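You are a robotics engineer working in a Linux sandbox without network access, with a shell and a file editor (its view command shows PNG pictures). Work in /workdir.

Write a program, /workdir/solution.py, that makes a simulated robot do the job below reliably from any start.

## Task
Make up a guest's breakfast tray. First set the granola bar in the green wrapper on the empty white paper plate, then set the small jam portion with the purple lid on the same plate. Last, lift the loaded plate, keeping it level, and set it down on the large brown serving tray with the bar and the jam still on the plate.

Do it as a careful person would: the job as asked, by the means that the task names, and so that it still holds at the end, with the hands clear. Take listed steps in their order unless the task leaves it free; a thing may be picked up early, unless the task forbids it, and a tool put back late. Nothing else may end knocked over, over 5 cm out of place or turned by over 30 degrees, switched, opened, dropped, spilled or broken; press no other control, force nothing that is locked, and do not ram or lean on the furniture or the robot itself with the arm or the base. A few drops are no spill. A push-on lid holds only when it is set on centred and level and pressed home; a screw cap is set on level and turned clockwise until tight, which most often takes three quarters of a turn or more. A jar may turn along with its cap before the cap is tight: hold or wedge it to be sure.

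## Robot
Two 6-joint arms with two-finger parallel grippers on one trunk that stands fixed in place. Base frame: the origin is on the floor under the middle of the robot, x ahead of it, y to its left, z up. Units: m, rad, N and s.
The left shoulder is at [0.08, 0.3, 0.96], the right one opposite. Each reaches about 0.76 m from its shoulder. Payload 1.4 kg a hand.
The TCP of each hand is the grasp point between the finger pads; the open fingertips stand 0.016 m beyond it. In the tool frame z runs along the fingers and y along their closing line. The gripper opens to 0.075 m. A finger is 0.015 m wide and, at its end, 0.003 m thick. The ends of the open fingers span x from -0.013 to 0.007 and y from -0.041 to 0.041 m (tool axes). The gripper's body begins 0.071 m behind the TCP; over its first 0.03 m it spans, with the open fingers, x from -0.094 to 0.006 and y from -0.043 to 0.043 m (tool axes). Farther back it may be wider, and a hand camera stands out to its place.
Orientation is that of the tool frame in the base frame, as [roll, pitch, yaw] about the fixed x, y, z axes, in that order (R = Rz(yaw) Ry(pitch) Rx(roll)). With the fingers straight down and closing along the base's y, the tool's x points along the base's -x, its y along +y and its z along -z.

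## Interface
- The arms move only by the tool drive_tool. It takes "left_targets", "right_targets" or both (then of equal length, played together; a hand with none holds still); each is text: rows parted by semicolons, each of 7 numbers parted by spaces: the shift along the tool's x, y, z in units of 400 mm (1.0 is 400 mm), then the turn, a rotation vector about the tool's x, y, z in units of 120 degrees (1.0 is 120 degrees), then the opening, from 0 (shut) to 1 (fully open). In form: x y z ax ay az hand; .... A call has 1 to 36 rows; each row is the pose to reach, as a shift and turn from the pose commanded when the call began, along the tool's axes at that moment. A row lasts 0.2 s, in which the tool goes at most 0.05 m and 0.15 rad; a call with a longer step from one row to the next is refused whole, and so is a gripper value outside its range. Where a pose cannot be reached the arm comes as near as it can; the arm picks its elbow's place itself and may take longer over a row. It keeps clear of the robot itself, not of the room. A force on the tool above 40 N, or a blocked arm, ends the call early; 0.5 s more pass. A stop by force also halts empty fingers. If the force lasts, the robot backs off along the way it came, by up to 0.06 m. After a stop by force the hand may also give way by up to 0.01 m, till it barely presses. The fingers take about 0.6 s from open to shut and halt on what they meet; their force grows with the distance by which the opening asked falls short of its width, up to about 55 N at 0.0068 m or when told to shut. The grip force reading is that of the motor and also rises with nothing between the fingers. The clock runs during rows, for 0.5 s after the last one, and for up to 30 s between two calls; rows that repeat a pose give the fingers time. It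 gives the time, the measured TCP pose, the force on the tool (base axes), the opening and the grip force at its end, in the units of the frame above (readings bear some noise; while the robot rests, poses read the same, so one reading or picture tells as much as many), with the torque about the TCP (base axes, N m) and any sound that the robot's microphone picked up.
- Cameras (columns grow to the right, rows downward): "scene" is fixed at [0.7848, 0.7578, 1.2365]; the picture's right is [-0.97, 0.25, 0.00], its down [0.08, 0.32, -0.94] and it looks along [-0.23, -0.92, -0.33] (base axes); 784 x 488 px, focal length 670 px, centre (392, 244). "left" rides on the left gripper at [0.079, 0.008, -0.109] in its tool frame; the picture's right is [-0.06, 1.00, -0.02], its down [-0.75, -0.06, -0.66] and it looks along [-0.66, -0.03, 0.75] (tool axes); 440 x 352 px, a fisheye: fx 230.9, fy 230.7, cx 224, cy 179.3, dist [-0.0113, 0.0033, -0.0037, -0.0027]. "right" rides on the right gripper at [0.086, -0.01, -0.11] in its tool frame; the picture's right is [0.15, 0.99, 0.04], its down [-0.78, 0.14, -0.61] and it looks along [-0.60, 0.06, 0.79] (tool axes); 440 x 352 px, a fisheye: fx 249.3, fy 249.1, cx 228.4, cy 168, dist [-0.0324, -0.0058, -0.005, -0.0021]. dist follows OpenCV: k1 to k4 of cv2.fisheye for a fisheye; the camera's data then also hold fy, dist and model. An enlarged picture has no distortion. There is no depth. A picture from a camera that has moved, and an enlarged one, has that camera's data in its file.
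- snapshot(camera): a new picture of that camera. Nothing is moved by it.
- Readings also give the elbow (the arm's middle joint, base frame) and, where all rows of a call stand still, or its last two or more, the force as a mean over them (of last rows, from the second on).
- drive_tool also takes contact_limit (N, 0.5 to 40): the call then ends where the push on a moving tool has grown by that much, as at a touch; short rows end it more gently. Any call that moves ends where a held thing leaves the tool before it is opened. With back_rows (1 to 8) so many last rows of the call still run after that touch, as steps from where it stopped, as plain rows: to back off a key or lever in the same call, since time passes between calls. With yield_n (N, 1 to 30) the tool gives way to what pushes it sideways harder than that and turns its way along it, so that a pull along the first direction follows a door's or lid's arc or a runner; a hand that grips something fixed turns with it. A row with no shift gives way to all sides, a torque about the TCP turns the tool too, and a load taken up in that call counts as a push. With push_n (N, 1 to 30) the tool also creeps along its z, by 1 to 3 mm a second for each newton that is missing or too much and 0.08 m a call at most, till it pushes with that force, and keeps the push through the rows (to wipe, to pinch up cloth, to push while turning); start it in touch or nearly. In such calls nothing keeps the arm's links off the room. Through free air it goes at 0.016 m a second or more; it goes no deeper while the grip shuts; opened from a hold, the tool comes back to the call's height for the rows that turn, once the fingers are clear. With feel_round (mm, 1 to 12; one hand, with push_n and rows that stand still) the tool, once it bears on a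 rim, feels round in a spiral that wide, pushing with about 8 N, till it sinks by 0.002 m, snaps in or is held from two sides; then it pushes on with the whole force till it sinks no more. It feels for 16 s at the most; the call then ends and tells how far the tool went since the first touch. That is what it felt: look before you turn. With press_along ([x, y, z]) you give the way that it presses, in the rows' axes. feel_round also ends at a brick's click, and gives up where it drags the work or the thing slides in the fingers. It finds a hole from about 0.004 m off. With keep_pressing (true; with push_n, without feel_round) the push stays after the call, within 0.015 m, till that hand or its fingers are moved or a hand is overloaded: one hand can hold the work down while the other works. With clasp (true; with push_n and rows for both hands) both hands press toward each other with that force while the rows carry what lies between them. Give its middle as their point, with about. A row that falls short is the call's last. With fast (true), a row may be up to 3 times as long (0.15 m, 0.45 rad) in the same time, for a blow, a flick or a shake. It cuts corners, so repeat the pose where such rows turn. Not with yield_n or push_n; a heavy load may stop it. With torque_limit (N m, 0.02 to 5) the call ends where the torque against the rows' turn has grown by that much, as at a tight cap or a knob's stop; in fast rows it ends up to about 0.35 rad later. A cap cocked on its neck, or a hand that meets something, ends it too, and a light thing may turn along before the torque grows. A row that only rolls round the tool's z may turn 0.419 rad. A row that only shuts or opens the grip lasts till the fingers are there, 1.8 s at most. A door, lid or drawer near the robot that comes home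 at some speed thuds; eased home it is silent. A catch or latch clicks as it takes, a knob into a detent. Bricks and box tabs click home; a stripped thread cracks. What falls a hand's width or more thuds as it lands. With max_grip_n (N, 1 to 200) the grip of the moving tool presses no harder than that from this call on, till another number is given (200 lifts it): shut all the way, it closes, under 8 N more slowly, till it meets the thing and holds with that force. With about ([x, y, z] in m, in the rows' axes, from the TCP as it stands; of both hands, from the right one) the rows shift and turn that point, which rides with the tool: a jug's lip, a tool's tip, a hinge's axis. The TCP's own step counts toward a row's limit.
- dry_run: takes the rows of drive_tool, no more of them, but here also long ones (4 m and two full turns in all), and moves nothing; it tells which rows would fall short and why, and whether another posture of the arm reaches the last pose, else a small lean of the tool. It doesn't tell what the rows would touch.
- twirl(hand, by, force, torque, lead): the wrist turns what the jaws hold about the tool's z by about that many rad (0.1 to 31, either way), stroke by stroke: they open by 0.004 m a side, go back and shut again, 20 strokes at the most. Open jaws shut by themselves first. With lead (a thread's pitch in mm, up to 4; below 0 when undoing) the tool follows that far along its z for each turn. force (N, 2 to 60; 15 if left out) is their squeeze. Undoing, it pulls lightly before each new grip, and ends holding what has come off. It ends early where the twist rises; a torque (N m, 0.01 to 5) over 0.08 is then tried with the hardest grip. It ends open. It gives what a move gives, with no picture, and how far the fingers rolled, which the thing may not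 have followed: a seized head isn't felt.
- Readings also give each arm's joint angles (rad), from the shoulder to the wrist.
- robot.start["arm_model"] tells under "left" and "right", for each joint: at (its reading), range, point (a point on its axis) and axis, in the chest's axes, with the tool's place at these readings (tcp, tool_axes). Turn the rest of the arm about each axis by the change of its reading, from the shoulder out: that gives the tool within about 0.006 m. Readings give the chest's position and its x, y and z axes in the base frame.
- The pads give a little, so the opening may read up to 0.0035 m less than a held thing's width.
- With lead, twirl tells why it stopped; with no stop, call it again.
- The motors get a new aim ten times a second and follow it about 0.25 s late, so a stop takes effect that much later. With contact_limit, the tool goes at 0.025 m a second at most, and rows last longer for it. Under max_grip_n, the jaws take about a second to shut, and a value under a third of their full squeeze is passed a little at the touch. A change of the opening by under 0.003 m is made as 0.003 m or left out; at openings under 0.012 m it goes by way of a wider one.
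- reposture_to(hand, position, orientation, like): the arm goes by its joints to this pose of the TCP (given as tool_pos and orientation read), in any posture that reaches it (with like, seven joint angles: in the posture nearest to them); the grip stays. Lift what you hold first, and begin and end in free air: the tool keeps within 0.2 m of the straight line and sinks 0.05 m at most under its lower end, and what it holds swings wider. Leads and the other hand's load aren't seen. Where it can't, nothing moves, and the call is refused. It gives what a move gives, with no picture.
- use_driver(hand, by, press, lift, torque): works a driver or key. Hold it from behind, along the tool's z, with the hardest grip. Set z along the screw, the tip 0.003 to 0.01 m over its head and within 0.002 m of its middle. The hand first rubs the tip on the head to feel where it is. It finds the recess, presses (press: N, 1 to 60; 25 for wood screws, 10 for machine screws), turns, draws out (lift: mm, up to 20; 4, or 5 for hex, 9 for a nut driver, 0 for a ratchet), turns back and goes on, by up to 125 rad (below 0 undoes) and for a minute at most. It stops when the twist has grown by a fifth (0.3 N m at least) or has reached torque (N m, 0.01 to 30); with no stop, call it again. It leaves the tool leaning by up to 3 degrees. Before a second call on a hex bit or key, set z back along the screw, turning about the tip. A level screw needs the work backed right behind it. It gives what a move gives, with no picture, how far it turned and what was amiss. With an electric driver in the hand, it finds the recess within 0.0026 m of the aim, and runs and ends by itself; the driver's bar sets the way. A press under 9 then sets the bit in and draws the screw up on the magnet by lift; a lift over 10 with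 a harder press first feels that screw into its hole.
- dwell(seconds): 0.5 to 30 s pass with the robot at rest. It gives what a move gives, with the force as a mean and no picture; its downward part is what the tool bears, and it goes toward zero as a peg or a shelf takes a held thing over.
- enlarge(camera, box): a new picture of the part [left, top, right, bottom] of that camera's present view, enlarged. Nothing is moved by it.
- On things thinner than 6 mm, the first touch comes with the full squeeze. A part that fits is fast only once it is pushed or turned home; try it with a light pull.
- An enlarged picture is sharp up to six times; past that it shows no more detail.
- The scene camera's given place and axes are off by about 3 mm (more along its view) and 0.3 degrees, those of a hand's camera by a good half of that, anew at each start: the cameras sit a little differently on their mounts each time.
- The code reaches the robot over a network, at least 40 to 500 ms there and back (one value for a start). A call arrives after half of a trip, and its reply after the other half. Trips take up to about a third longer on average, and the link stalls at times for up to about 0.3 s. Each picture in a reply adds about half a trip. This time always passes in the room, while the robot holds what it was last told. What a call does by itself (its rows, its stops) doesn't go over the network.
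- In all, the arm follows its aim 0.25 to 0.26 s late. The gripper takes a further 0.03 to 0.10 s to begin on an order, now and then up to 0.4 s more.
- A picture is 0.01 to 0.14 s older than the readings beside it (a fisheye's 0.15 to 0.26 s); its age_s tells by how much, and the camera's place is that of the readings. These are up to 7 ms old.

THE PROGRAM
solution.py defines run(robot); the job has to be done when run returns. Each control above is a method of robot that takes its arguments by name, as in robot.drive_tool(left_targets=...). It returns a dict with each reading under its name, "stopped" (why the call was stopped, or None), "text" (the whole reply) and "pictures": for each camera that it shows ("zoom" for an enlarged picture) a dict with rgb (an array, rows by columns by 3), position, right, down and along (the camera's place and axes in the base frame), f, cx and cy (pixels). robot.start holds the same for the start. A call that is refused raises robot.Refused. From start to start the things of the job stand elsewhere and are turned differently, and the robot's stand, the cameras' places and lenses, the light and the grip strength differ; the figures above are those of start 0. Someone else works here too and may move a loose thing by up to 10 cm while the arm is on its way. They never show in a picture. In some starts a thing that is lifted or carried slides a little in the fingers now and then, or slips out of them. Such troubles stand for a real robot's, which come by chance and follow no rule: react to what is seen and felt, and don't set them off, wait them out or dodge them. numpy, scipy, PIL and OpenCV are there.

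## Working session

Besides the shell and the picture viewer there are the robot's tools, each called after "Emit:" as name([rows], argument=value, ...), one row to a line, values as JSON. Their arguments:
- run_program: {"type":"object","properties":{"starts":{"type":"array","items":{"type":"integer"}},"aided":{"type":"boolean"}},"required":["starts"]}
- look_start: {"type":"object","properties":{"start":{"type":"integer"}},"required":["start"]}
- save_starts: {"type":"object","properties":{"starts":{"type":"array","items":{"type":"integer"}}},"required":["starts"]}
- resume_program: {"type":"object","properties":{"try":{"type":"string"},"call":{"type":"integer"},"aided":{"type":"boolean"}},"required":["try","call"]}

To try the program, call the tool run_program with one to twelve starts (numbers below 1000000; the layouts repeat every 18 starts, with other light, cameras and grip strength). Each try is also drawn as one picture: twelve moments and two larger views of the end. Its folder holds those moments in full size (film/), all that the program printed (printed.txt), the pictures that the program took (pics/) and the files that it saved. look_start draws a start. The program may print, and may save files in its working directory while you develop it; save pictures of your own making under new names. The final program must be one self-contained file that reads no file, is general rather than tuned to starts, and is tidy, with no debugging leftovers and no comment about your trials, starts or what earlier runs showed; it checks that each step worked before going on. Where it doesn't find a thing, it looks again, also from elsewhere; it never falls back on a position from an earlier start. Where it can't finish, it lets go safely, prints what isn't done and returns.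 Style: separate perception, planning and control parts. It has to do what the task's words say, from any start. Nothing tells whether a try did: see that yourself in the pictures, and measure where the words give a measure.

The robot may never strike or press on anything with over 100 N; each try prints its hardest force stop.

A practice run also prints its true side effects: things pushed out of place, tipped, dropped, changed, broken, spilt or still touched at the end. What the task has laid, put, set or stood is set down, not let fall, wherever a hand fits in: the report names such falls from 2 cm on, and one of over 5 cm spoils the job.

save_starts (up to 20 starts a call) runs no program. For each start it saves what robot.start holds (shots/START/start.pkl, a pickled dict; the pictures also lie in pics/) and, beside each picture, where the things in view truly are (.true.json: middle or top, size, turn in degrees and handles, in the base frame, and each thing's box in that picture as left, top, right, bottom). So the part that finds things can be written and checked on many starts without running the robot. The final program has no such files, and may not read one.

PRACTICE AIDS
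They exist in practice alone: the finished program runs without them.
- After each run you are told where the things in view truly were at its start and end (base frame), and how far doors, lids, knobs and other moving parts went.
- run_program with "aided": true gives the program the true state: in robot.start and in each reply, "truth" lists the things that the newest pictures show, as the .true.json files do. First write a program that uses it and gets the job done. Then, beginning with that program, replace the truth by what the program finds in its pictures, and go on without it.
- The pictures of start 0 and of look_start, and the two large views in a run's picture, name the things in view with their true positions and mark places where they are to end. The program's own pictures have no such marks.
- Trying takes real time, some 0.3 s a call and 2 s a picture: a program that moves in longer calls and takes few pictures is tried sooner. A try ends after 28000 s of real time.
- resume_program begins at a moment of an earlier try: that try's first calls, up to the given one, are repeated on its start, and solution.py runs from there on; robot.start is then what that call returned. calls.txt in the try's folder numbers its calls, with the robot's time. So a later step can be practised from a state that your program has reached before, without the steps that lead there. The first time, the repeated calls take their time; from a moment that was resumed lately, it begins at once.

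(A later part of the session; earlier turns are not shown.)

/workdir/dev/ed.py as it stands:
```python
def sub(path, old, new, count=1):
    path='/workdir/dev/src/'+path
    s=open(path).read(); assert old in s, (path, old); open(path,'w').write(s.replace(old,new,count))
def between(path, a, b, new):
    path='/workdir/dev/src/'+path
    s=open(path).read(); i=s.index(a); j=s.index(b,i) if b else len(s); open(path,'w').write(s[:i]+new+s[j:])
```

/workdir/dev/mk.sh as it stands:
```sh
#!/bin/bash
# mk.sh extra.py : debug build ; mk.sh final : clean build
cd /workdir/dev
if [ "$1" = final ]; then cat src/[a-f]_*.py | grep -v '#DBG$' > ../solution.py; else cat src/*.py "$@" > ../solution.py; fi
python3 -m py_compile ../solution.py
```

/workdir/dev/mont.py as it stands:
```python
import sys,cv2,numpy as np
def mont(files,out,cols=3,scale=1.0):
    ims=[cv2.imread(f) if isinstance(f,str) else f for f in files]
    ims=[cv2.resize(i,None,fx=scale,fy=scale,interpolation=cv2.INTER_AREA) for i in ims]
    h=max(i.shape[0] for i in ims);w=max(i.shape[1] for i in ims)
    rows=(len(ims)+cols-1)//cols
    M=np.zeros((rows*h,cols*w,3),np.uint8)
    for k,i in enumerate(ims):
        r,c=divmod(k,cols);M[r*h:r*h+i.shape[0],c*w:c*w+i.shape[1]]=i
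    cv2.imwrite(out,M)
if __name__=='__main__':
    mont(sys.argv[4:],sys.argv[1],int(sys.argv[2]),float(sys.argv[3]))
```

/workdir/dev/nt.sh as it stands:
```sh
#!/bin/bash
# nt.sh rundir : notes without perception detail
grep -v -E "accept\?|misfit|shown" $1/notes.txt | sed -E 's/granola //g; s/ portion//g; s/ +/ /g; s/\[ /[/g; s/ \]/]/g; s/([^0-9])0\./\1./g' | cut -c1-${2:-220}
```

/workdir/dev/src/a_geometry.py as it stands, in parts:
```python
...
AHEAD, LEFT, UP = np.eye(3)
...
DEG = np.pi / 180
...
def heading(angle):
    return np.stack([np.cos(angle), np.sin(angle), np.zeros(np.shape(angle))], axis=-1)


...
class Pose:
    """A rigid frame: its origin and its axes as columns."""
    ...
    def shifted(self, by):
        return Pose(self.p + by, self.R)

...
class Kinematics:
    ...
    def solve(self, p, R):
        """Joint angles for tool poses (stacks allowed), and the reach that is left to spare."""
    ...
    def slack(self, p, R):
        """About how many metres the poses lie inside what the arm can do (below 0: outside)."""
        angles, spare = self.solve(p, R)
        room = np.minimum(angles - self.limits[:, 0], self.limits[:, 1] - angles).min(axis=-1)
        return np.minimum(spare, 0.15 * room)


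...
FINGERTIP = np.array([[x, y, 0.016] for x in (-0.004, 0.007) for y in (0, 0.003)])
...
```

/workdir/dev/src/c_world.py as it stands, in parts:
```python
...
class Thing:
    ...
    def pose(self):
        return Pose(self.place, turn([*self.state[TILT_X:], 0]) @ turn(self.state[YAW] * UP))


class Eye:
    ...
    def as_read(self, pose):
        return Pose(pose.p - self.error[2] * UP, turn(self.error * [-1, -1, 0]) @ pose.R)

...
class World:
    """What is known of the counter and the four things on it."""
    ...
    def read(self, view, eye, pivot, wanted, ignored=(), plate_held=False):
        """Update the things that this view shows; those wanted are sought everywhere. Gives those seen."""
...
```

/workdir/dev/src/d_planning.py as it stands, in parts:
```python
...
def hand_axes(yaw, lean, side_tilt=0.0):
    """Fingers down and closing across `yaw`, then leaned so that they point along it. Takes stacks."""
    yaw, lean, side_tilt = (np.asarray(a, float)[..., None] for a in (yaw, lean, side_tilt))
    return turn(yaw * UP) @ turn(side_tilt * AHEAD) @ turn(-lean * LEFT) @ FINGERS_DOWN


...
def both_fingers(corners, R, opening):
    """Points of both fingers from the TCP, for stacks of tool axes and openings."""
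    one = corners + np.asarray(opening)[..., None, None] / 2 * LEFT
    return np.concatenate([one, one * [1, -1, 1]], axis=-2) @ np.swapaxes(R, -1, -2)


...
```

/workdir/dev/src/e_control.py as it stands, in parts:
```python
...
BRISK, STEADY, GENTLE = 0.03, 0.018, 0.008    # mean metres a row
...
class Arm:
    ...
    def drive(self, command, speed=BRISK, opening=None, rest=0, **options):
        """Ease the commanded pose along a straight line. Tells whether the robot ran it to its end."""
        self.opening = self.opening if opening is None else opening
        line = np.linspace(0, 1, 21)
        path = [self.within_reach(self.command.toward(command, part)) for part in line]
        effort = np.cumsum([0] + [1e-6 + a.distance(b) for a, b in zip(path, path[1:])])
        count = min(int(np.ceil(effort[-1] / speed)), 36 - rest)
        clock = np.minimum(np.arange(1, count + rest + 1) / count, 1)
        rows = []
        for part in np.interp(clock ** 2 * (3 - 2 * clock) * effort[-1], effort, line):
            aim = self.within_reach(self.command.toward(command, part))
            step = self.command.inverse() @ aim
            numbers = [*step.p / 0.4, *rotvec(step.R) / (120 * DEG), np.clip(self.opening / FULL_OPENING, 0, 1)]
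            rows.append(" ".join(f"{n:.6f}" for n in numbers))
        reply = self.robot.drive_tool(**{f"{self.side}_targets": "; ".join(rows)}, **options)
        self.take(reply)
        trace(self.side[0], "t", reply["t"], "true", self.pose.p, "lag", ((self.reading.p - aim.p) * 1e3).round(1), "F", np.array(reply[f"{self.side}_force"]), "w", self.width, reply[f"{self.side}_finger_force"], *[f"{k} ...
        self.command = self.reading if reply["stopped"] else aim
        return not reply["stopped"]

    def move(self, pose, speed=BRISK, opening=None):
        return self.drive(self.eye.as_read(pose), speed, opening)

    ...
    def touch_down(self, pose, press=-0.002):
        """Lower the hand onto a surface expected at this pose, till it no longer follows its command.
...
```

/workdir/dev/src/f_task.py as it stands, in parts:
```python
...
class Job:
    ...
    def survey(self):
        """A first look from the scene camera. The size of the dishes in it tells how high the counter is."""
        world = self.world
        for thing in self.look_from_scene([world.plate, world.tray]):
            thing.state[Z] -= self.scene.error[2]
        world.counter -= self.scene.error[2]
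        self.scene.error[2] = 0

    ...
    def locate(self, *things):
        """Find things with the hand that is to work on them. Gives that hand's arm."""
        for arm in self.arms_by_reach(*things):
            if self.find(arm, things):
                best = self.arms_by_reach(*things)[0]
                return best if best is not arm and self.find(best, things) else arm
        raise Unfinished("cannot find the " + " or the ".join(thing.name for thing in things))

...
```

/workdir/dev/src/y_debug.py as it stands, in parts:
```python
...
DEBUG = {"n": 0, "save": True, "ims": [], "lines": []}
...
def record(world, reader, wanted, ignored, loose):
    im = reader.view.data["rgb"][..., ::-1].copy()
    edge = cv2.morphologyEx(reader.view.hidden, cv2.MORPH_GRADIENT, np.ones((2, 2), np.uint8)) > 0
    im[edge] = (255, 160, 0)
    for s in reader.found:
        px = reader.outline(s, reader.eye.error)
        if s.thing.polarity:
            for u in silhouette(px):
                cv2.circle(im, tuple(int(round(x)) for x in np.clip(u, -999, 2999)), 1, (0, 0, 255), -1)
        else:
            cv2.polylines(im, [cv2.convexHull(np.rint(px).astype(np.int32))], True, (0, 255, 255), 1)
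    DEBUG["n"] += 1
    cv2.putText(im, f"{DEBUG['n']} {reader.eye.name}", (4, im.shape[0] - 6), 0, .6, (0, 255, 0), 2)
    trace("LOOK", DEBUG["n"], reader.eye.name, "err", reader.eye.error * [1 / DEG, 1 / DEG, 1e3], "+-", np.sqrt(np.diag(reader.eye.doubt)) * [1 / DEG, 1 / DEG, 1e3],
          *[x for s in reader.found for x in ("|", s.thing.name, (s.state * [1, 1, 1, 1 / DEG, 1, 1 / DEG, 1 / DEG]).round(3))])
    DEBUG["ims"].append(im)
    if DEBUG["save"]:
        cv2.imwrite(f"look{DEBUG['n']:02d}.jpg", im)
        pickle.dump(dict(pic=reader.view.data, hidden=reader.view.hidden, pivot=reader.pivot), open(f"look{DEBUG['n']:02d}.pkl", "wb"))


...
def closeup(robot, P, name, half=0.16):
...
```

```bash
cd /workdir && dev/nt.sh runs/010_start0 | sed -n 8,40p; echo; dev/nt.sh runs/010_start3 | sed -n 6,24p; python3 dev/mont.py dev/m1.png 4 0.6 runs/010_start0/close_*.jpg runs/010_start0/look0[4-6].jpg; ls runs/010_start0/film; grep "w 0.000\|w -0\|w 0 " runs/010_start2/notes.txt | tail -2
```

```text
pick bar cost 1.344 skew/lean/side [10. 45. .] off 0 need 18 slack .01647 gaps [.017 .043 .024] open .07391 True
l t 13.9 true [.6262 .2438 .9432] lag [2.5 1.1 5.7] F [-2.5 -.6 .2] w .0741 0
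LOOK 3 left err [.2797 3.9875 -11.9138] +- [.3224 .2886 1.3329] | plate [.553 .035 .861 . 1. . .] | bar [.651 .216 .861 103.45 1. . .] | jam [.515 .23 .861 17.145 .999 . .]
pick bar cost 2.432 skew/lean/side [10. 48. .] off 0 need 22 slack .009645 gaps [.016 .042 .017] open .07399 True
l t 15.8 true [.6481 .2242 .9053] lag [-.9 2.3 4.1] F [-7.2 .9 .] w .0741 .1
l t 16.6 true [.6507 .2239 .9014] lag [1. 3.9 3.7] F [10.4 .3 .7] w .0741 0
still there? [4.3024]
l t 18.1 true [.6485 .2208 .8799] lag [-.3 1.8 -.3] F [8.6 2.3 3.1] w .0737 .1
l t 18.9 true [.6484 .2208 .8794] lag [-.6 1.2 3.2] F [6.3 .8 2.1] w .0737 .2
l t 19.7 true [.6484 .2209 .8788] lag [-.6 1.3 6.6] F [7.7 2. 4.] w .0737 .1
l t 20.5 true [.6478 .2208 .8782] lag [-1.2 1.2 10.] F [5.8 1.1 4.2] w .0737 .1
touched [-1.1557 -1.1388 1.018]
l t 21.6 true [.6486 .2207 .8849] lag [-.4 1.1 4.4] F [-2.5 1. -.7] w .0741 .1
TRUTH 01down | bar [.638, .21, .872] y-77 t0 | plat [.537, .028, .873] y-17 t0 | port [.503, .225, .871] y-74 t0 | tray [.705, -.324, .873] y-102 t0
l t 25.9 true [.6491 .2213 .8846] lag [.1 1.7 5.1] F [-6.3 -.4 -.2] w .0343 6.7
l t 27.3 true [.6481 .2237 .9108] lag [.1 1.8 3.6] F [-6.2 .1 -1.9] w .0343 6.3
TRUTH 02held | bar [.639, .21, .897] y-66 t1 | plat [.537, .028, .873] y-17 t0 | port [.503, .225, .871] y-74 t0 | tray [.705, -.324, .873] y-102 t0
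== put bar
place bar cost .3581 d [-.012 -.018] swing/tip [. .] slack/over/near/lens [.127 . .128 .023]
l t 31.3 true [.5184 .0306 .922] lag [1. 1.4 2.5] F [-3.8 2.1 -.7] w .0343 6.2
LOOK 4 left err [1.5271 3.4807 -18.767] +- [.7549 .4732 3.0925] | plate [.464 -.059 .861 . 1. . .]
place bar cost 1.657 d [-.012 -.018] swing/tip [8. .] slack/over/near/lens [.135 . .223 .023]
l t 34.6 true [.4312 -.0631 .9124] lag [.9 -.3 -7.] F [2.8 -3. -1.1] w .0343 6.9
LOOK 5 left err [3.4237 2.9432 -16.0002] +- [.3511 .3155 .7511] | plate [.463 -.064 .861 . 1. . .]
place bar cost .6325 d [-.012 -.018] swing/tip [8. .] slack/over/near/lens [.138 . .227 .023]
l t 37.3 true [.4454 -.0755 .9004] lag [-. 2.5 -8.8] F [4.4 -4.1 -.4] w .0343 6.2
l t 38.5 true [.447 -.079 .8928] lag [1.5 .2 6.6] F [. -.3 3.3] w .0343 6.8
l t 39.4 true [.4478 -.0803 .8928] lag [3.1 -1.6 10.6] F [.7 .2 3.1] w .0343 6.7
l t 40.2 true [.4485 -.0807 .8926] lag [3.8 -2. 14.4] F [-.3 -.1 3.4] w .0343 6.5
touched [3.058 -2.7132 9.4271]
l t 41.2 true [.4487 -.0805 .8932] lag [4. -1.8 5.2] F [-1.7 1.9 -.3] w .0343 7.1
TRUTH 03set | bar [.464, -.073, .878] y-34 t1 | plat [.466, -.051, .873] y-23 t1 | port [.503, .225, .871] y-74 t0 | tray [.705, -.324, .873] y-102 t0
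l t 42.7 true [.4488 -.0803 .8931] lag [4.1 -1.6 5.1] F [-1.3 1.7 -.4] w .0484 .2

LOOK 2 left err [1.7271 1.3705 13.434] +- [.5388 .5829 3.6434] | plate [.584 .057 .869 . 1. . .] | bar [.639 .418 .869 168.257 .994 . .] | jam [.623 .315 .869 131.053 .988 . .]
== take bar
pick bar cost .27 skew/lean/side [. 33. .] off 0 need 26 slack .01907 gaps [.013 .033 .048] open .0598 True
l t 14.1 true [.6113 .422 .9482] lag [.4 -1.4 1.9] F [-8.8 -2.8 -2.] w .06 0
LOOK 3 left err [1.5605 .9265 8.3553] +- [.7938 .8609 2.8538] | bar [.636 .412 .869 171.551 1.004 . .] | jam [.622 .311 .869 133.358 .994 . .]
pick bar cost .4896 skew/lean/side [. 33. .] off 0 need 26 slack .02186 gaps [.013 .031 .049] open .06012 True
l t 16 true [.6299 .414 .914] lag [-2. 1.2 3.5] F [-5.1 -.5 .] w .06 .1
l t 16.7 true [.6323 .4128 .9118] lag [-1.2 1.1 4.3] F [-15.9 -3.3 -2.2] w .06 .2
still there? [2.8962]
l t 18 true [.6345 .4123 .8961] lag [1.2 .6 6.6] F [3.7 1.6 3.] w .06 .1
l t 18.8 true [.6342 .4128 .8929] lag [2.2 .9 7.4] F [6.1 1.1 3.8] w .06 .1
l t 19.6 true [.634 .4129 .8928] lag [3.2 1. 11.3] F [6.4 2. 4.5] w .06 0
l t 20.3 true [.6341 .4127 .8926] lag [3.3 .8 15.1] F [7. 2.5 6.6] w .06 .1
touched [2.237 -.0558 6.1086]
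l t 21.3 true [.6342 .4127 .893] lag [3.4 .8 5.8] F [-3.1 -1.5 .4] w .06 0
TRUTH 01down | bar [.631, .41, .877] y173 t0 | plat [.595, .055, .878] y12 t0 | port [.621, .313, .877] y-135 t0 | tray [.638, -.36, .878] y94 t0
l t 24.1 true [.6332 .4135 .8869] lag [2.4 1.6 5.9] F [-3.5 -1.4 -.1] w .0347 9.5
l t 25.7 true [.6306 .4139 .9182] lag [-1.3 1.1 1.8] F [-7.7 -2.1 -3.3] w .0347 9.5
TRUTH 02held | bar [.629, .412, .908] y173 t1 | plat [.595, .055, .878] y12 t0 | port [.621, .313, .877] y-135 t0 | tray [.638, -.36, .878] y94 t0
00_0s.png
01_0s.png
02_14s.png
03_19s.png
04_31s.png
05_37s.png
06_50s.png
07_57s.png
08_73s.png
09_81s.png
10_91s.png
11_95s.png
r t 135.7 true [ 0.4702 -0.3885  1.0482] lag [-0.5  0.6  0.2] F [3.6 0.1 1.5] w 0 38.2 stops so far: 1
r t 136.7 true [ 0.4702 -0.3885  1.0482] lag [-0.5  0.6  0.2] F [ 4.6 -0.4  2. ] w 0 38 stops so far: 1
```

View /workdir/dev/m1.png

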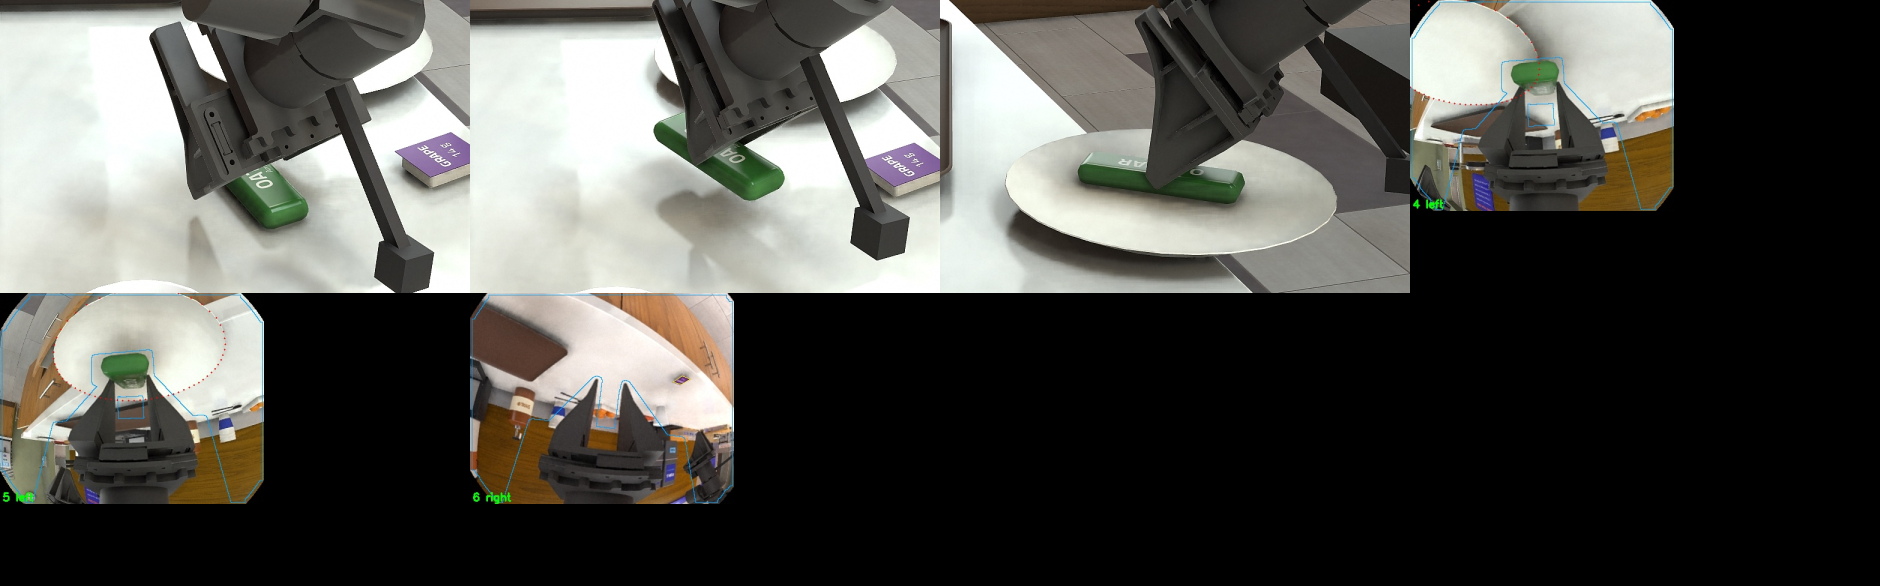

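```bash
cd /workdir && dev/nt.sh runs/010_start3 330 | sed -n 25,50p; echo; dev/nt.sh runs/010_start2 400 | grep -B4 -A3 -m1 "stops so"; echo; dev/nt.sh runs/010_start5 200 | grep -E "press|drawn|aside|pick jam|=="; for s in 2 5; do dev/nt.sh runs/010_start$s 200| sed -n '/== take plate/,$p' | grep -E "TRUTH|miss|held|land|moved|touched"; done
```

```text
== put bar
place bar cost .3909 d [-.012 -.018] swing/tip [-8. .] slack/over/near/lens [.041 . .191 .043]
l t 30.9 true [.5498 .054 .927] lag [-1.2 1.6 3.6] F [-6. 3.9 -2.] w .0347 9.6
LOOK 4 left err [1.8914 -.1371 1.1083] +- [.4464 .7669 4.595] | plate [.571 -.497 .869 . 1. . .]
l t 37 true [.6297 .4125 .9155] lag [-2.2 -.3 3.1] F [-8.9 -1.9 -1.1] w .0347 9.9
l t 37.8 true [.6319 .4121 .9085] lag [-1.8 -.9 3.8] F [-7.7 -3.2 -.9] w .0347 9.3
l t 38.7 true [.6324 .4135 .8917] lag [-1.3 .2 2.3] F [.1 .8 .2] w .0347 9.6
l t 39.5 true [.6324 .4131 .8886] lag [-1. .2 3.2] F [1.1 . 1.8] w .0347 9.6
l t 40.8 true [.6351 .4134 .8864] lag [2. .6 5.] F [6.1 .5 2.6] w .0348 5.9
l t 41.6 true [.635 .4135 .8863] lag [3.5 1.1 8.9] F [8.1 1.7 4.6] w .0349 5.7
l t 42.4 true [.6349 .4133 .8856] lag [3.4 .9 12.2] F [4.4 .7 4.7] w .0349 5.1
touched [3.037 .5442 -.8383]
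l t 43.4 true [.6335 .4126 .8862] lag [2. .2 3.6] F [-7.9 -2.2 -1.3] w .0349 4.9
TRUTH 03set | bar [.632, .411, .878] y173 t1 | plat [.595, .055, .878] y12 t0 | port [.621, .313, .877] y-135 t0 | tray [.638, -.36, .878] y94 t0
l t 45 true [.6336 .412 .8866] lag [2.1 -.4 4.] F [-.4 .1 -.3] w .0488 .1
l t 46.6 true [.6153 .4077 .9522] lag [.3 -.7 -13.] F [2.1 .3 -1.4] w .0488 0
l t 48.6 true [.4853 .2995 1.0472] lag [5.4 -.6 -1.9] F [5.9 .5 3.4] w .0269 .1
r t 50.5 true [.4389 -.1207 1.0511] lag [-.8 -.1 2.] F [-2.9 -.9 -2.1] w .026 0
LOOK 5 right err [2.0416 -1.6302 -14.5259] +- [1.129 1.8002 11.7765] | plate [.782 -.412 .88 . 1. -4.095 14.771] | bar [.627 .433 .869 178.498 1. . .] | jam [.615 .325 .869 143.659 .996 . .]
== take bar
press 1732 65 .048 -.1183
LOOK 6 right err [2.2495 -2.7353 -22.2401] +- [.6927 1.5047 9.9098] | plate [.79 -.403 .879 . 1. -2.79 11.851] | bar [.627 .427 .869 2.689 1.001 . .] | jam [.613 .317 .869 144.989 .996 . .]
== take bar
press 1709 65 .048 -.1161
LOOK 7 right err [2.333 -3.751 -27.9652] +- [.5714 1.3332 8.8391] | plate [.792 -.404 .877 . 1. -4.607 12.634] | bar [.627 .421 .869 5.304 1.002 . .] | jam [.613 .312 .869 145.006 .996 . .]
== take bar

l t 76.6 true [.6479 .0071 .891] lag [8.7 -6.5 5.] F [21.9 -5.7 10.1] w .0449 8.4
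TRUTH 06set | bar [.625, -.057, .873] y144 t0 | plat [.639, -.062, .869] y24 t0 | port [.66, -.016, .873] y-57 t0 | tray [.739, -.441, .869] y-92 t0
l t 78 true [.6451 .0069 .8912] lag [5.9 -6.7 5.2] F [13. -3.5 7.4] w .0588 0
l t 79.6 true [.62 .02 .9515] lag [1.9 -1.4 -9.2] F [-.4 -.1 -1.] w .0588 .1
l t 83.2 true [.5686 .2907 1.0171] lag [88.3 -9.3 -28.8] F [2.2 -1.1 1.4] w .0248 .1 stopped: stopped in row 11 (left hand): the arm was blocked; the commanded pose is now the measured one stops so far: 1
r t 85 true [.4371 -.128 1.0465] lag [-5.8 -1.3 .5] F [-2.8 -1.9 -1.7] w .0264 0 stops so far: 1
LOOK 11 right err [-.8667 -.9642 14.4878] +- [.3858 .3833 2.3668] | plate [.642 -.063 .866 . 1. . .] | bar [.63 -.056 .871 146.402 .994 .202 1.062] | jam [.66 -.018 .871 36.193 .971 -.825 .827]
l t 86.4 true [.5682 .2906 1.017] lag [87.9 -9.4 -28.9] F [4.2 -.3 5.1] w .0248 .2 left hand out of reach, approached as far as the arm can: row 1 (row 1: joint 4 at its end (1 is at the shoulder); short by .014 m and .017 rad) stops so far: 1

== take bar
== put bar
== take jam
press .2195 47 .004 .01137
press .2429 49 0 .01323
aside 5.464 [-.09 .02 -.] 0
TRUTH 04press | bar [.587, -.033, .871] y-30 t0 | plat [.596, -.014, .866] y-13 t0 | port [.75, .144, .865] y117 t0 | tray [.635, -.419, .867] y12 t0
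TRUTH 05drawn | bar [.587, -.033, .871] y-30 t0 | plat [.596, -.014, .866] y-13 t0 | port [.743, .146, .865] y117 t0 | tray [.635, -.419, .867] y12 t0
== take jam
pick jam cost 10.88 skew/lean/side [-20. 51. -5.] off -.01016 need 36 slack .003806 gaps [.014 .039 .01] open .075 True
pick jam cost 24.74 skew/lean/side [-25. 51. -5.] off -.0153 need 36 slack .004317 gaps [.012 .04 .01] open .075 False
== put jam
aside 5.217 [-.09 .02 -.] -14.92
== take jam
pick jam cost .35 skew/lean/side [. 39. .] off 0 need 36 slack .02317 gaps [.013 .03 .037] open .06336 True
pick jam cost .3503 skew/lean/side [. 39. .] off 0 need 36 slack .02014 gaps [.013 .03 .037] open .06346 True
== put jam
== take plate
== put plate
miss [1.8261 1.2147 .6244]
TRUTH 07in | bar [.625, -.053, .874] y146 t0 | plat [.638, -.06, .869] y26 t0 | port [.655, -.014, .873] y-52 t0 | tray [.739, -.441, .869] y-92 t0
TRUTH 08near | bar [.625, -.053, .874] y146 t0 | plat [.638, -.06, .869] y26 t0 | port [.655, -.014, .873] y-52 t0 | tray [.739, -.441, .869] y-92 t0
TRUTH 09shut | bar [.624, -.053, .876] y147 t2 | plat [.638, -.06, .871] y26 t2 | port [.655, -.014, .876] y-51 t2 | tray [.739, -.441, .869] y-92 t0
TRUTH 10up | bar [.618, -.057, .893] y147 t1 | plat [.632, -.064, .889] y26 t1 | port [.648, -.018, .892] y-51 t1 | tray [.739, -.441, .869] y-92 t0
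held [-.0007 -.0365 .0946] [-.0059 -.875 -.484] was [-.0011 -.034 .096] [-.0014 -.8891 -.4578]
tray moved [.0003 .0001 . .001 -.0004 . .]
landing .6998 [.008 -. .0524 .0338 .0109] -30
held [.0004 -.0374 .0943] [-.0045 -.8712 -.4909] was [-.0007 -.0365 .0946] [-.0059 -.875 -.484]
tray moved [.0004 -.0004 . .0003 .0013 . .]
landing .7635 [.008 -. .0508 .0338 .0114] -30
TRUTH 11over | bar [.729, -.421, .905] y93 t1 | plat [.732, -.436, .9] y-28 t1 | port [.779, -.422, .903] y-105 t1 | tray [.739, -.441, .869] y-92 t0
touched [2.8649 -.9739 .6809]
TRUTH 12landed | bar [.736, -.423, .882] y93 t0 | plat [.739, -.439, .877] y-28 t0 | port [.786, -.425, .882] y-105 t0 | tray [.739, -.441, .869] y-92 t0
TRUTH 13out | bar [.736, -.423, .882] y93 t0 | plat [.739, -.439, .877] y-28 t0 | port [.785, -.425, .881] y-105 t0 | tray [.739, -.441, .869] y-92 t0
miss [.4663 1.0576 -.5275]
TRUTH 11in | bar [.587, -.033, .871] y-30 t0 | plat [.596, -.014, .866] y-13 t0 | port [.589, .035, .871] y88 t0 | tray [.635, -.419, .867] y12 t0
TRUTH 12near | bar [.588, -.032, .871] y-30 t0 | plat [.597, -.013, .866] y-13 t0 | port [.59, .036, .871] y88 t0 | tray [.635, -.419, .867] y12 t0
TRUTH 13shut | bar [.59, -.025, .874] y-24 t2 | plat [.598, -.012, .869] y-12 t2 | port [.588, .039, .872] y92 t2 | tray [.635, -.419, .867] y12 t0
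TRUTH 14up | bar [.586, -.028, .897] y-23 t3 | plat [.593, -.015, .891] y-12 t3 | port [.584, .035, .893] y91 t3 | tray [.635, -.419, .867] y12 t0
held [-.0044 -.0354 .0989] [-.037 -.8833 -.4673] was [-.0001 -.0323 .0964] [-.0102 -.8905 -.4548]
tray moved [-.0089 -.0168 . -.0067 -.024 . .]
landing 1.541e-29 [-. -. .0826 .0415 .0221] 0
held [-.0038 -.0357 .0985] [-.0386 -.8814 -.4709] was [-.0044 -.0354 .0989] [-.037 -.8833 -.4673]
tray moved [-.0014 -.0038 . .0028 .0048 . .]
landing .04546 [-. -. .0834 .0415 .0227] 0
TRUTH 15over | bar [.601, -.425, .904] y-49 t1 | plat [.613, -.417, .899] y-38 t1 | port [.627, -.368, .902] y65 t1 | tray [.635, -.419, .867] y12 t0
touched [4.5348 .8045 -4.8882]
TRUTH 16landed | bar [.613, -.428, .882] y-47 t2 | plat [.625, -.421, .877] y-37 t2 | port [.639, -.373, .881] y64 t2 | tray [.635, -.419, .867] y12 t0
TRUTH 17out | bar [.613, -.428, .879] y-48 t0 | plat [.625, -.421, .874] y-37 t0 | port [.639, -.373, .879] y64 t0 | tray [.635, -.419, .867] y12 t0
```

```bash
cd /workdir && dev/nt.sh runs/010_start2 250 | sed -n '/== put jam/,/== take plate/p' | cut -c1-200; grep -B6 "LOOK [45] " runs/010_start3/notes.txt | grep plate | cut -c1-80; dev/nt.sh runs/010_start5 200 | sed -n '/aside 5.46/,/05drawn/p'; python3 dev/mont.py dev/m1.png 4 0.8 runs/010_start3/look0[45].jpg runs/010_start2/look{09,10}.jpg;  python3 dev/mont.py dev/m2.png 3 0.6 runs/010_start2/close_0[356]*.jpg runs/010_start5/close_0[456]*.jpg; tail -60 runs/010_start2/calls.txt | head -3 | cut -c1-300
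```

```text
== put jam
place jam cost 41.95 d [.006 .048] swing/tip [-24. 6.] slack/over/near/lens [.008 .011 -.003 .003]
l t 69.5 true [.5637 .0594 .9216] lag [1.9 1.7 -2.7] F [.5 -.7 -1.4] w .0451 9.5
LOOK 10 left err [1.3028 -3.7219 10.8258] +- [.409 .5465 1.7269] | plate [.65 -.055 .866 . 1. . .]
place jam cost 32.64 d [.012 .048] swing/tip [-24. 6.] slack/over/near/lens [.007 .012 -. .003]
l t 72.5 true [.6559 .01 .922] lag [5.6 1.1 10.1] F [7.7 -2.2 5.2] w .0451 9.2
l t 73.6 true [.6572 .0038 .9318] lag [10.9 -3.9 33.5] F [6.7 -1.4 7.1] w .0449 7.8
l t 74.8 true [.6479 .0075 .89] lag [7.1 -4.4 13.7] F [28. -7.4 14.4] w .0449 8.4
l t 75.6 true [.6484 .0076 .891] lag [6.4 -5. 18.7] F [15.5 -3.5 10.7] w .0449 8.4
touched [-2.8376 -.9427 5.0773]
l t 76.6 true [.6479 .0071 .891] lag [8.7 -6.5 5.] F [21.9 -5.7 10.1] w .0449 8.4
TRUTH 06set | bar [.625, -.057, .873] y144 t0 | plat [.639, -.062, .869] y24 t0 | port [.66, -.016, .873] y-57 t0 | tray [.739, -.441, .869] y-92 t0
l t 78 true [.6451 .0069 .8912] lag [5.9 -6.7 5.2] F [13. -3.5 7.4] w .0588 0
l t 79.6 true [.62 .02 .9515] lag [1.9 -1.4 -9.2] F [-.4 -.1 -1.] w .0588 .1
l t 83.2 true [.5686 .2907 1.0171] lag [88.3 -9.3 -28.8] F [2.2 -1.1 1.4] w .0248 .1 stopped: stopped in row 11 (left hand): the arm was blocked; the commanded pose is now the measured one stops so fa
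r t 85 true [.4371 -.128 1.0465] lag [-5.8 -1.3 .5] F [-2.8 -1.9 -1.7] w .0264 0 stops so far: 1
LOOK 11 right err [-.8667 -.9642 14.4878] +- [.3858 .3833 2.3668] | plate [.642 -.063 .866 . 1. . .] | bar [.63 -.056 .871 146.402 .994 .202 1.062] | jam [.66 -.018 .871 36.193 .971 -.825 .827]
l t 86.4 true [.5682 .2906 1.017] lag [87.9 -9.4 -28.9] F [4.2 -.3 5.1] w .0248 .2 left hand out of reach, approached as far as the arm can: row 1 (row 1: joint 4 at its end (1 is at the shoulder); sh
r t 88 true [.4752 -.2667 1.0488] lag [-3.8 .6 2.9] F [-5.8 . -3.8] w .0264 0 stops so far: 1
LOOK 12 right err [-1.4062 -.8148 14.7864] +- [.2158 .2683 1.7343] | plate [.644 -.065 .866 . 1.002 . .] | tray [.735 -.447 .866 88.155 .995 . .] | bar [.632 -.057 .871 146.759 .994 -.033 .884] | jam 
LOOK 13 scene err [.0995 -.2332 .2083] +- [.1978 .195 2.6556] | tray [.74 -.439 .866 87.985 .996 . .]
== take plate
plate shown 0.7833 traced 0.3086
plate shown 0.75 traced 0.2882
plate shown 1 traced 0.4874
plate accept? 5.422e-06 alone 4.88
LOOK 4 left err [ 1.8914 -0.1371  1.1083] +- [0.4464 0.7669 4.595 ] | plate [ 0.
LOOK 5 right err [  2.0416  -1.6302 -14.5259] +- [ 1.129   1.8002 11.7765] | pla
aside 5.464 [-.09 .02 -.] 0
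l t 58.4 true [.7415 .1488 .8852] lag [.1 -1.8 3.5] F [3.3 -1.3 1.7] w 0 17.5
l t 59.2 true [.7418 .1485 .8821] lag [.1 -2.2 4.4] F [2.8 -.9 1.1] w 0 17.4
l t 60.1 true [.7419 .1487 .8799] lag [-. -2.3 6.2] F [2.9 -.1 .9] w 0 18
l t 60.9 true [.7441 .1486 .8786] lag [2. -2.5 8.9] F [-1.6 -.1 1.6] w 0 17.5
l t 61.8 true [.7476 .1485 .8789] lag [6.5 -2.9 13.2] F [12.5 -2.3 1.3] w 0 17.8
l t 62.6 true [.7474 .1481 .8779] lag [6.3 -3.3 16.2] F [5.6 -.7 1.8] w 0 17.5
touched [5.2308 -.9281 -.7942]
l t 63.5 true [.7474 .1481 .8778] lag [6.3 -3.3 14.8] F [2.2 -.2 .8] w 0 17.5
TRUTH 04press | bar [.587, -.033, .871] y-30 t0 | plat [.596, -.014, .866] y-13 t0 | port [.75, .144, .865] y117 t0 | tray [.635, -.419, .867] y12 t0
l t 66.8 true [.6564 .169 .8634] lag [5.3 -2.4 .4] F [5.3 -.9 -.5] w 0 17.8
TRUTH 05drawn | bar [.587, -.033, .871] y-30 t0 | plat [.596, -.014, .866] y-13 t0 | port [.743, .146, .865] y117 t0 | tray [.635, -.419, .867] y12 t0
55 69.5 s drive_tool
56 69.6 s snapshot
57 72.5 s drive_tool
```

View /workdir/dev/m1.png

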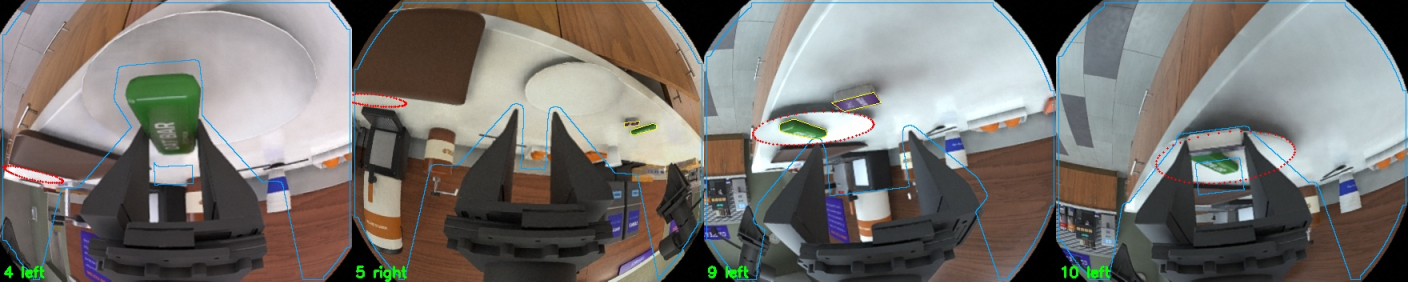

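View /workdir/dev/m2.png

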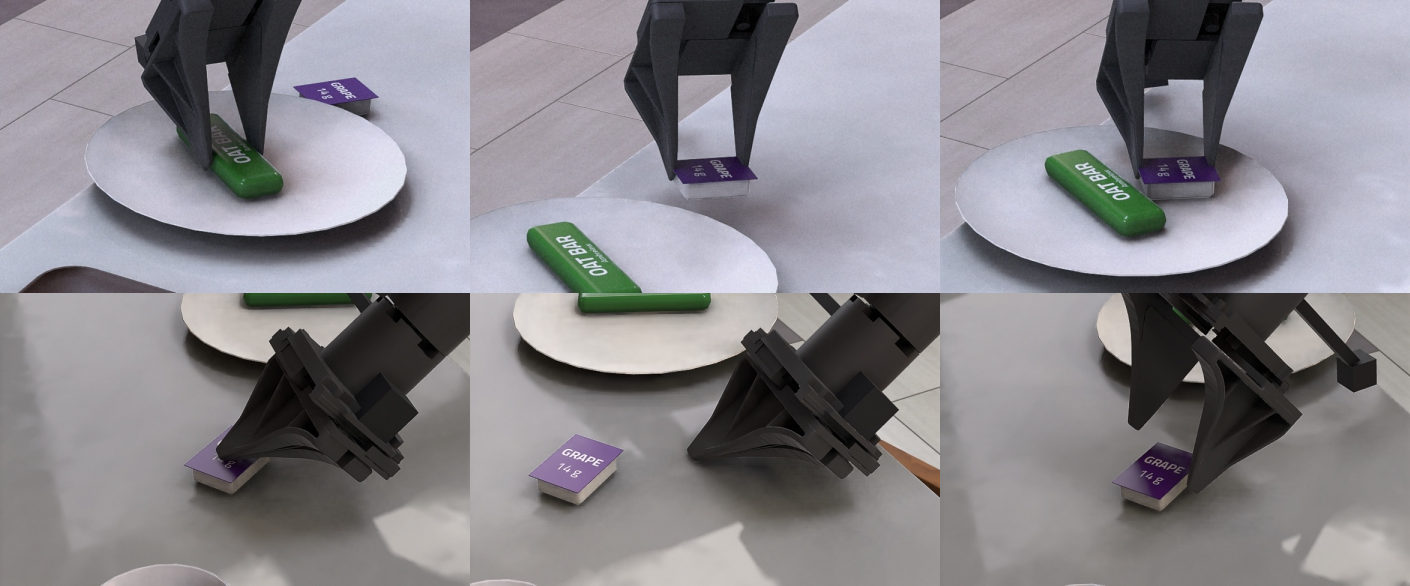

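```bash
cd /workdir/dev && cat > x2.py <<'EOF'


def run(robot):
    job=Job(robot);w=job.world;L,R=job.arms
    job.survey(); job.locate(w.bar,w.plate)
    K=L.kinematics
    print('zero',K.zero.round(3),'limits',K.limits[2])
    def at(r,lean,h,yaw=0.1): return Pose(np.array([*K.base[:2],w.counter+h])+r*heading(yaw),hand_axes(yaw,lean*DEG))
    for lean in (45,56,62):
        g=at(.64,lean,0); g.p[2]-= both_fingers(FINGERTIP,g.R,.03)[:,2].min()
        L.move(g.shifted(.05*UP),opening=.03); L.move(g.shifted(.03*UP))
        hi=L.touch_down(g.shifted(.015*UP)) if lean>50 else L.touch_down(g)-.015
        print('lean',lean,'true',round(np.arccos(-L.pose.R[2,2])/DEG,1),'tip',round(hi+.015,4),'lens',round(L.pose(L.plan.camera)[2]-L.pose.p[2]+g.p[2]+hi+.015-w.counter,4))
        closeup(robot,L.pose.p-.06*heading(.1),f'lean{lean}')
        L.move(g.shifted(.06*UP))
    for want in (.012,.009,.007,.005,.004,.003,.002):
        rs=np.arange(.5,.75,.0005); P=[L.eye.as_read(at(r,52,.09)) for r in rs]
        s=np.array([K.slack(q.p,q.R) for q in P]); q=P[np.argmax(s<want)]
        out=[]
        for d in (-.05,0,-.004,0):
            L.drive(q.shifted(d*heading(.1)),STEADY)
            if d==0: out.append((round(K.solve(L.command.p,L.command.R)[0][2],3),L.joints[2],round(K.solve(L.reading.p,L.reading.R)[0][2],3),((L.reading.p-L.command.p)*1e3).round(1).tolist()))
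        print(want,*[str(o).replace('np.float64','') for o in out])
EOF
./mk.sh x2.py
```

```text
(no output)
```

Emit:
run_program(starts=[2], aided=true)

```text
start 2: the program ran to its end; ended at 73 s after 70 calls; force stops 0; side effects: none; picture: runs/011_start2/film.png
truly, at the start (base frame, m): granola bar middle [0.642, 0.194, 0.868], turned 125.0 degrees; paper plate middle [0.635, -0.051, 0.869], turned 11.0 degrees; jam portion middle [0.672, 0.099, 0.867], turned -32.0 degrees; serving tray middle [0.739, -0.441, 0.869], turned -92.0 degrees
truly, at the end (base frame, m): granola bar middle [0.642, 0.194, 0.868], turned 125.0 degrees; paper plate middle [0.635, -0.051, 0.869], turned 11.0 degrees; jam portion middle [0.672, 0.099, 0.867], turned -32.0 degrees; serving tray middle [0.739, -0.441, 0.869], turned -92.0 degrees; plastic cup middle [0.913, 0.385, 0.902], turned 77.0 degrees
zero [ 0.     0.     0.24  -0.24   1.571 -0.   ] limits [0.03491 3.05433]
lean 45 true 45.4 tip 0.0053 lens 0.0385
lean 56 true 57.6 tip -0.0005 lens 0.002
lean 62 true 63.5 tip -0.0015 lens -0.014
0.012 ((0.665), (0.667), (0.67), [-0.1, 1.1, 8.2]) ((0.665), (0.682), (0.684), [-1.2, 0.9, 3.0])
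0.009 ((0.61), (0.604), (0.607), [-0.1, 2.6, 3.2]) ((0.61), (0.623), (0.631), [-1.2, 1.5, 3.0])
0.007 ((0.567), (0.604), (0.615), [-2.3, 2.5, 5.2]) ((0.567), (0.574), (0.581), [-0.1, 2.6, 8.5])
0.005 ((0.505), (0.508), (0.513), [-0.9, 3.7, 5.2]) ((0.505), (0.494), (0.495), [0.3, 3.3, 10.6])
0.004 ((0.476), (0.476), (0.483), [-0.8, 3.9, 3.7]) ((0.476), (0.487), (0.486), [-0.5, 2.6, 6.4])
0.003 ((0.443), (0.452), (0.469), [-0.8, 3.1, 5.1]) ((0.443), (0.466), (0.474), [-1.1, 3.0, 5.5])
0.002 ((0.403), (0.408), (0.411), [-0.9, 3.6, 2.1]) ((0.403), (0.387), (0.395), [0.3, 3.2, 6.7])
```

```bash
cd /workdir && python3 dev/mont.py dev/m2.png 3 0.6 runs/011_start2/close_*.jpg; dev/nt.sh runs/011_start2 130 | sed -n '/02lean56/,/03lean62/p'
```

```text
TRUTH 02lean56 | bar [.642, .194, .868] y125 t0 | plat [.635, -.051, .869] y11 t0 | port [.672, .099, .867] y-32 t0 | tray [.739, 
l t 30.9 true [.6954 .3633 .927] lag [-1.7 -.6 -13.7] F [-5.3 -.6 -3.8] w .0301 .1
l t 31.9 true [.697 .3638 .9202] lag [-.1 -.1 -9.4] F [6.3 1.1 -.6] w .0301 .2
l t 32.7 true [.6994 .3645 .9169] lag [2.3 .6 7.3] F [2.4 .9 2.3] w .0301 0
l t 33.8 true [.6979 .3641 .9083] lag [1.9 .5 10.7] F [1.5 .3 2.6] w .0301 .1
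l t 34.5 true [.6966 .3635 .9026] lag [1. . 9.] F [.6 -.4 1.6] w .0301 0
l t 35.4 true [.6959 .3638 .8989] lag [.1 .1 9.3] F [.2 -.6 2.2] w .0301 .1
l t 36.2 true [.6963 .3637 .8938] lag [-.1 -. 8.2] F [-1.5 .1 .8] w .0301 0
l t 37 true [.6973 .3637 .8888] lag [.5 -.1 7.2] F [-1.5 -.2 1.7] w .0301 0
l t 37.8 true [.6982 .3645 .8865] lag [1.5 .6 8.9] F [2.5 -.1 1.4] w .0301 0
l t 38.6 true [.6981 .3643 .8834] lag [1.9 .7 9.8] F [. -.1 .7] w .0301 .1
l t 39.4 true [.6974 .3637 .8789] lag [1.7 .3 9.3] F [-6.3 -.8 1.8] w .0301 0
l t 40.2 true [.6983 .3642 .8784] lag [2.8 .7 12.8] F [-2.1 .4 1.6] w .0301 0
l t 41.1 true [.6992 .3642 .8781] lag [3.7 .7 16.5] F [-1. .2 3.4] w .0301 0
touched [2.0973 .3066 -16.5258]
l t 42.1 true [.6993 .3654 .8785] lag [3.8 1.9 7.7] F [-3.3 -1.4 .5] w .0301 .1
TRUTH 03lean62 | bar [.642, .194, .868] y125 t0 | plat [.635, -.051, .869] y11 t0 | port [.672, .099, .867] y-32 t0 | tray [.739, 
```

View /workdir/dev/m2.png

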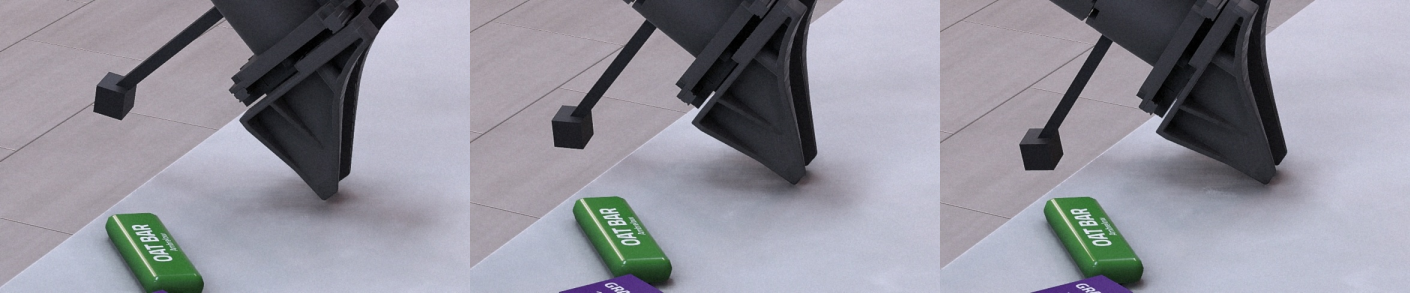

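```bash
cd /workdir/dev && python3 - <<'EOF'
from ed import *
sub('e_control.py','''"w", self.width,''','''"elb", self.joints[2], round(float(self.kinematics.solve(aim.p, aim.R)[0][2]), 2), "w", self.width,''')
sub('e_control.py','''"left joints", "right joints", "stopped in"''','''"stops so", "left joints", "right joints", "stopped in"''')
s=open('src/y_debug.py').read()
s=s.replace('''pickle.dump(dict(pic=reader.view.data, hidden=reader.view.hidden, pivot=reader.pivot), open''','''pickle.dump(dict(pic=reader.view.data, hidden=reader.view.hidden, pivot=reader.pivot, before=DEBUG["before"],
                         after={s.thing.name: s.state for s in reader.found}, error=reader.eye.error,
                         wanted=[t.name for t in wanted], ignored=[t.name for t in ignored], held=loose), open''')
s+='''


def _read(self, view, eye, *a, _plain=World.read, **k):
    DEBUG["before"] = copy.deepcopy(dict(counter=self.counter, eye=(eye.name, eye.error, eye.doubt),
                                         things={t.name: (t.state, t.scale_doubt) for t in (self.plate, self.tray, *self.food)}))
    return _plain(self, view, eye, *a, **k)


World.read = _read
'''
open('src/y_debug.py','w').write(s)
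EOF
./mk.sh
```

```text
(no output)
```

Emit:
run_program(starts=[2], aided=true)

```text
start 2: the program ran to its end; ended at 247 s after 198 calls; force stops 0; side effects: none; picture: runs/012_start2/film.png
truly, at the start (base frame, m): granola bar middle [0.642, 0.194, 0.868], turned 125.0 degrees; paper plate middle [0.635, -0.051, 0.869], turned 11.0 degrees; jam portion middle [0.672, 0.099, 0.867], turned -32.0 degrees; serving tray middle [0.739, -0.441, 0.869], turned -92.0 degrees
truly, at the end (base frame, m): granola bar middle [0.718, -0.417, 0.882], turned 101.0 degrees; paper plate middle [0.735, -0.428, 0.877], turned -24.0 degrees; jam portion middle [0.782, -0.426, 0.881], turned -102.0 degrees; serving tray middle [0.739, -0.441, 0.869], turned -92.0 degrees
truly, parts that move: crockery cupboard door turns from 0 (shut) to 100 (open) degrees: 0 at the start, 0 to 0 on the way, 0 at the end; upper cutlery drawer slides from 0 (shut) to 420 (open) mm: 0 at the start, 0 to 0 on the way, 0 at the end
done
```

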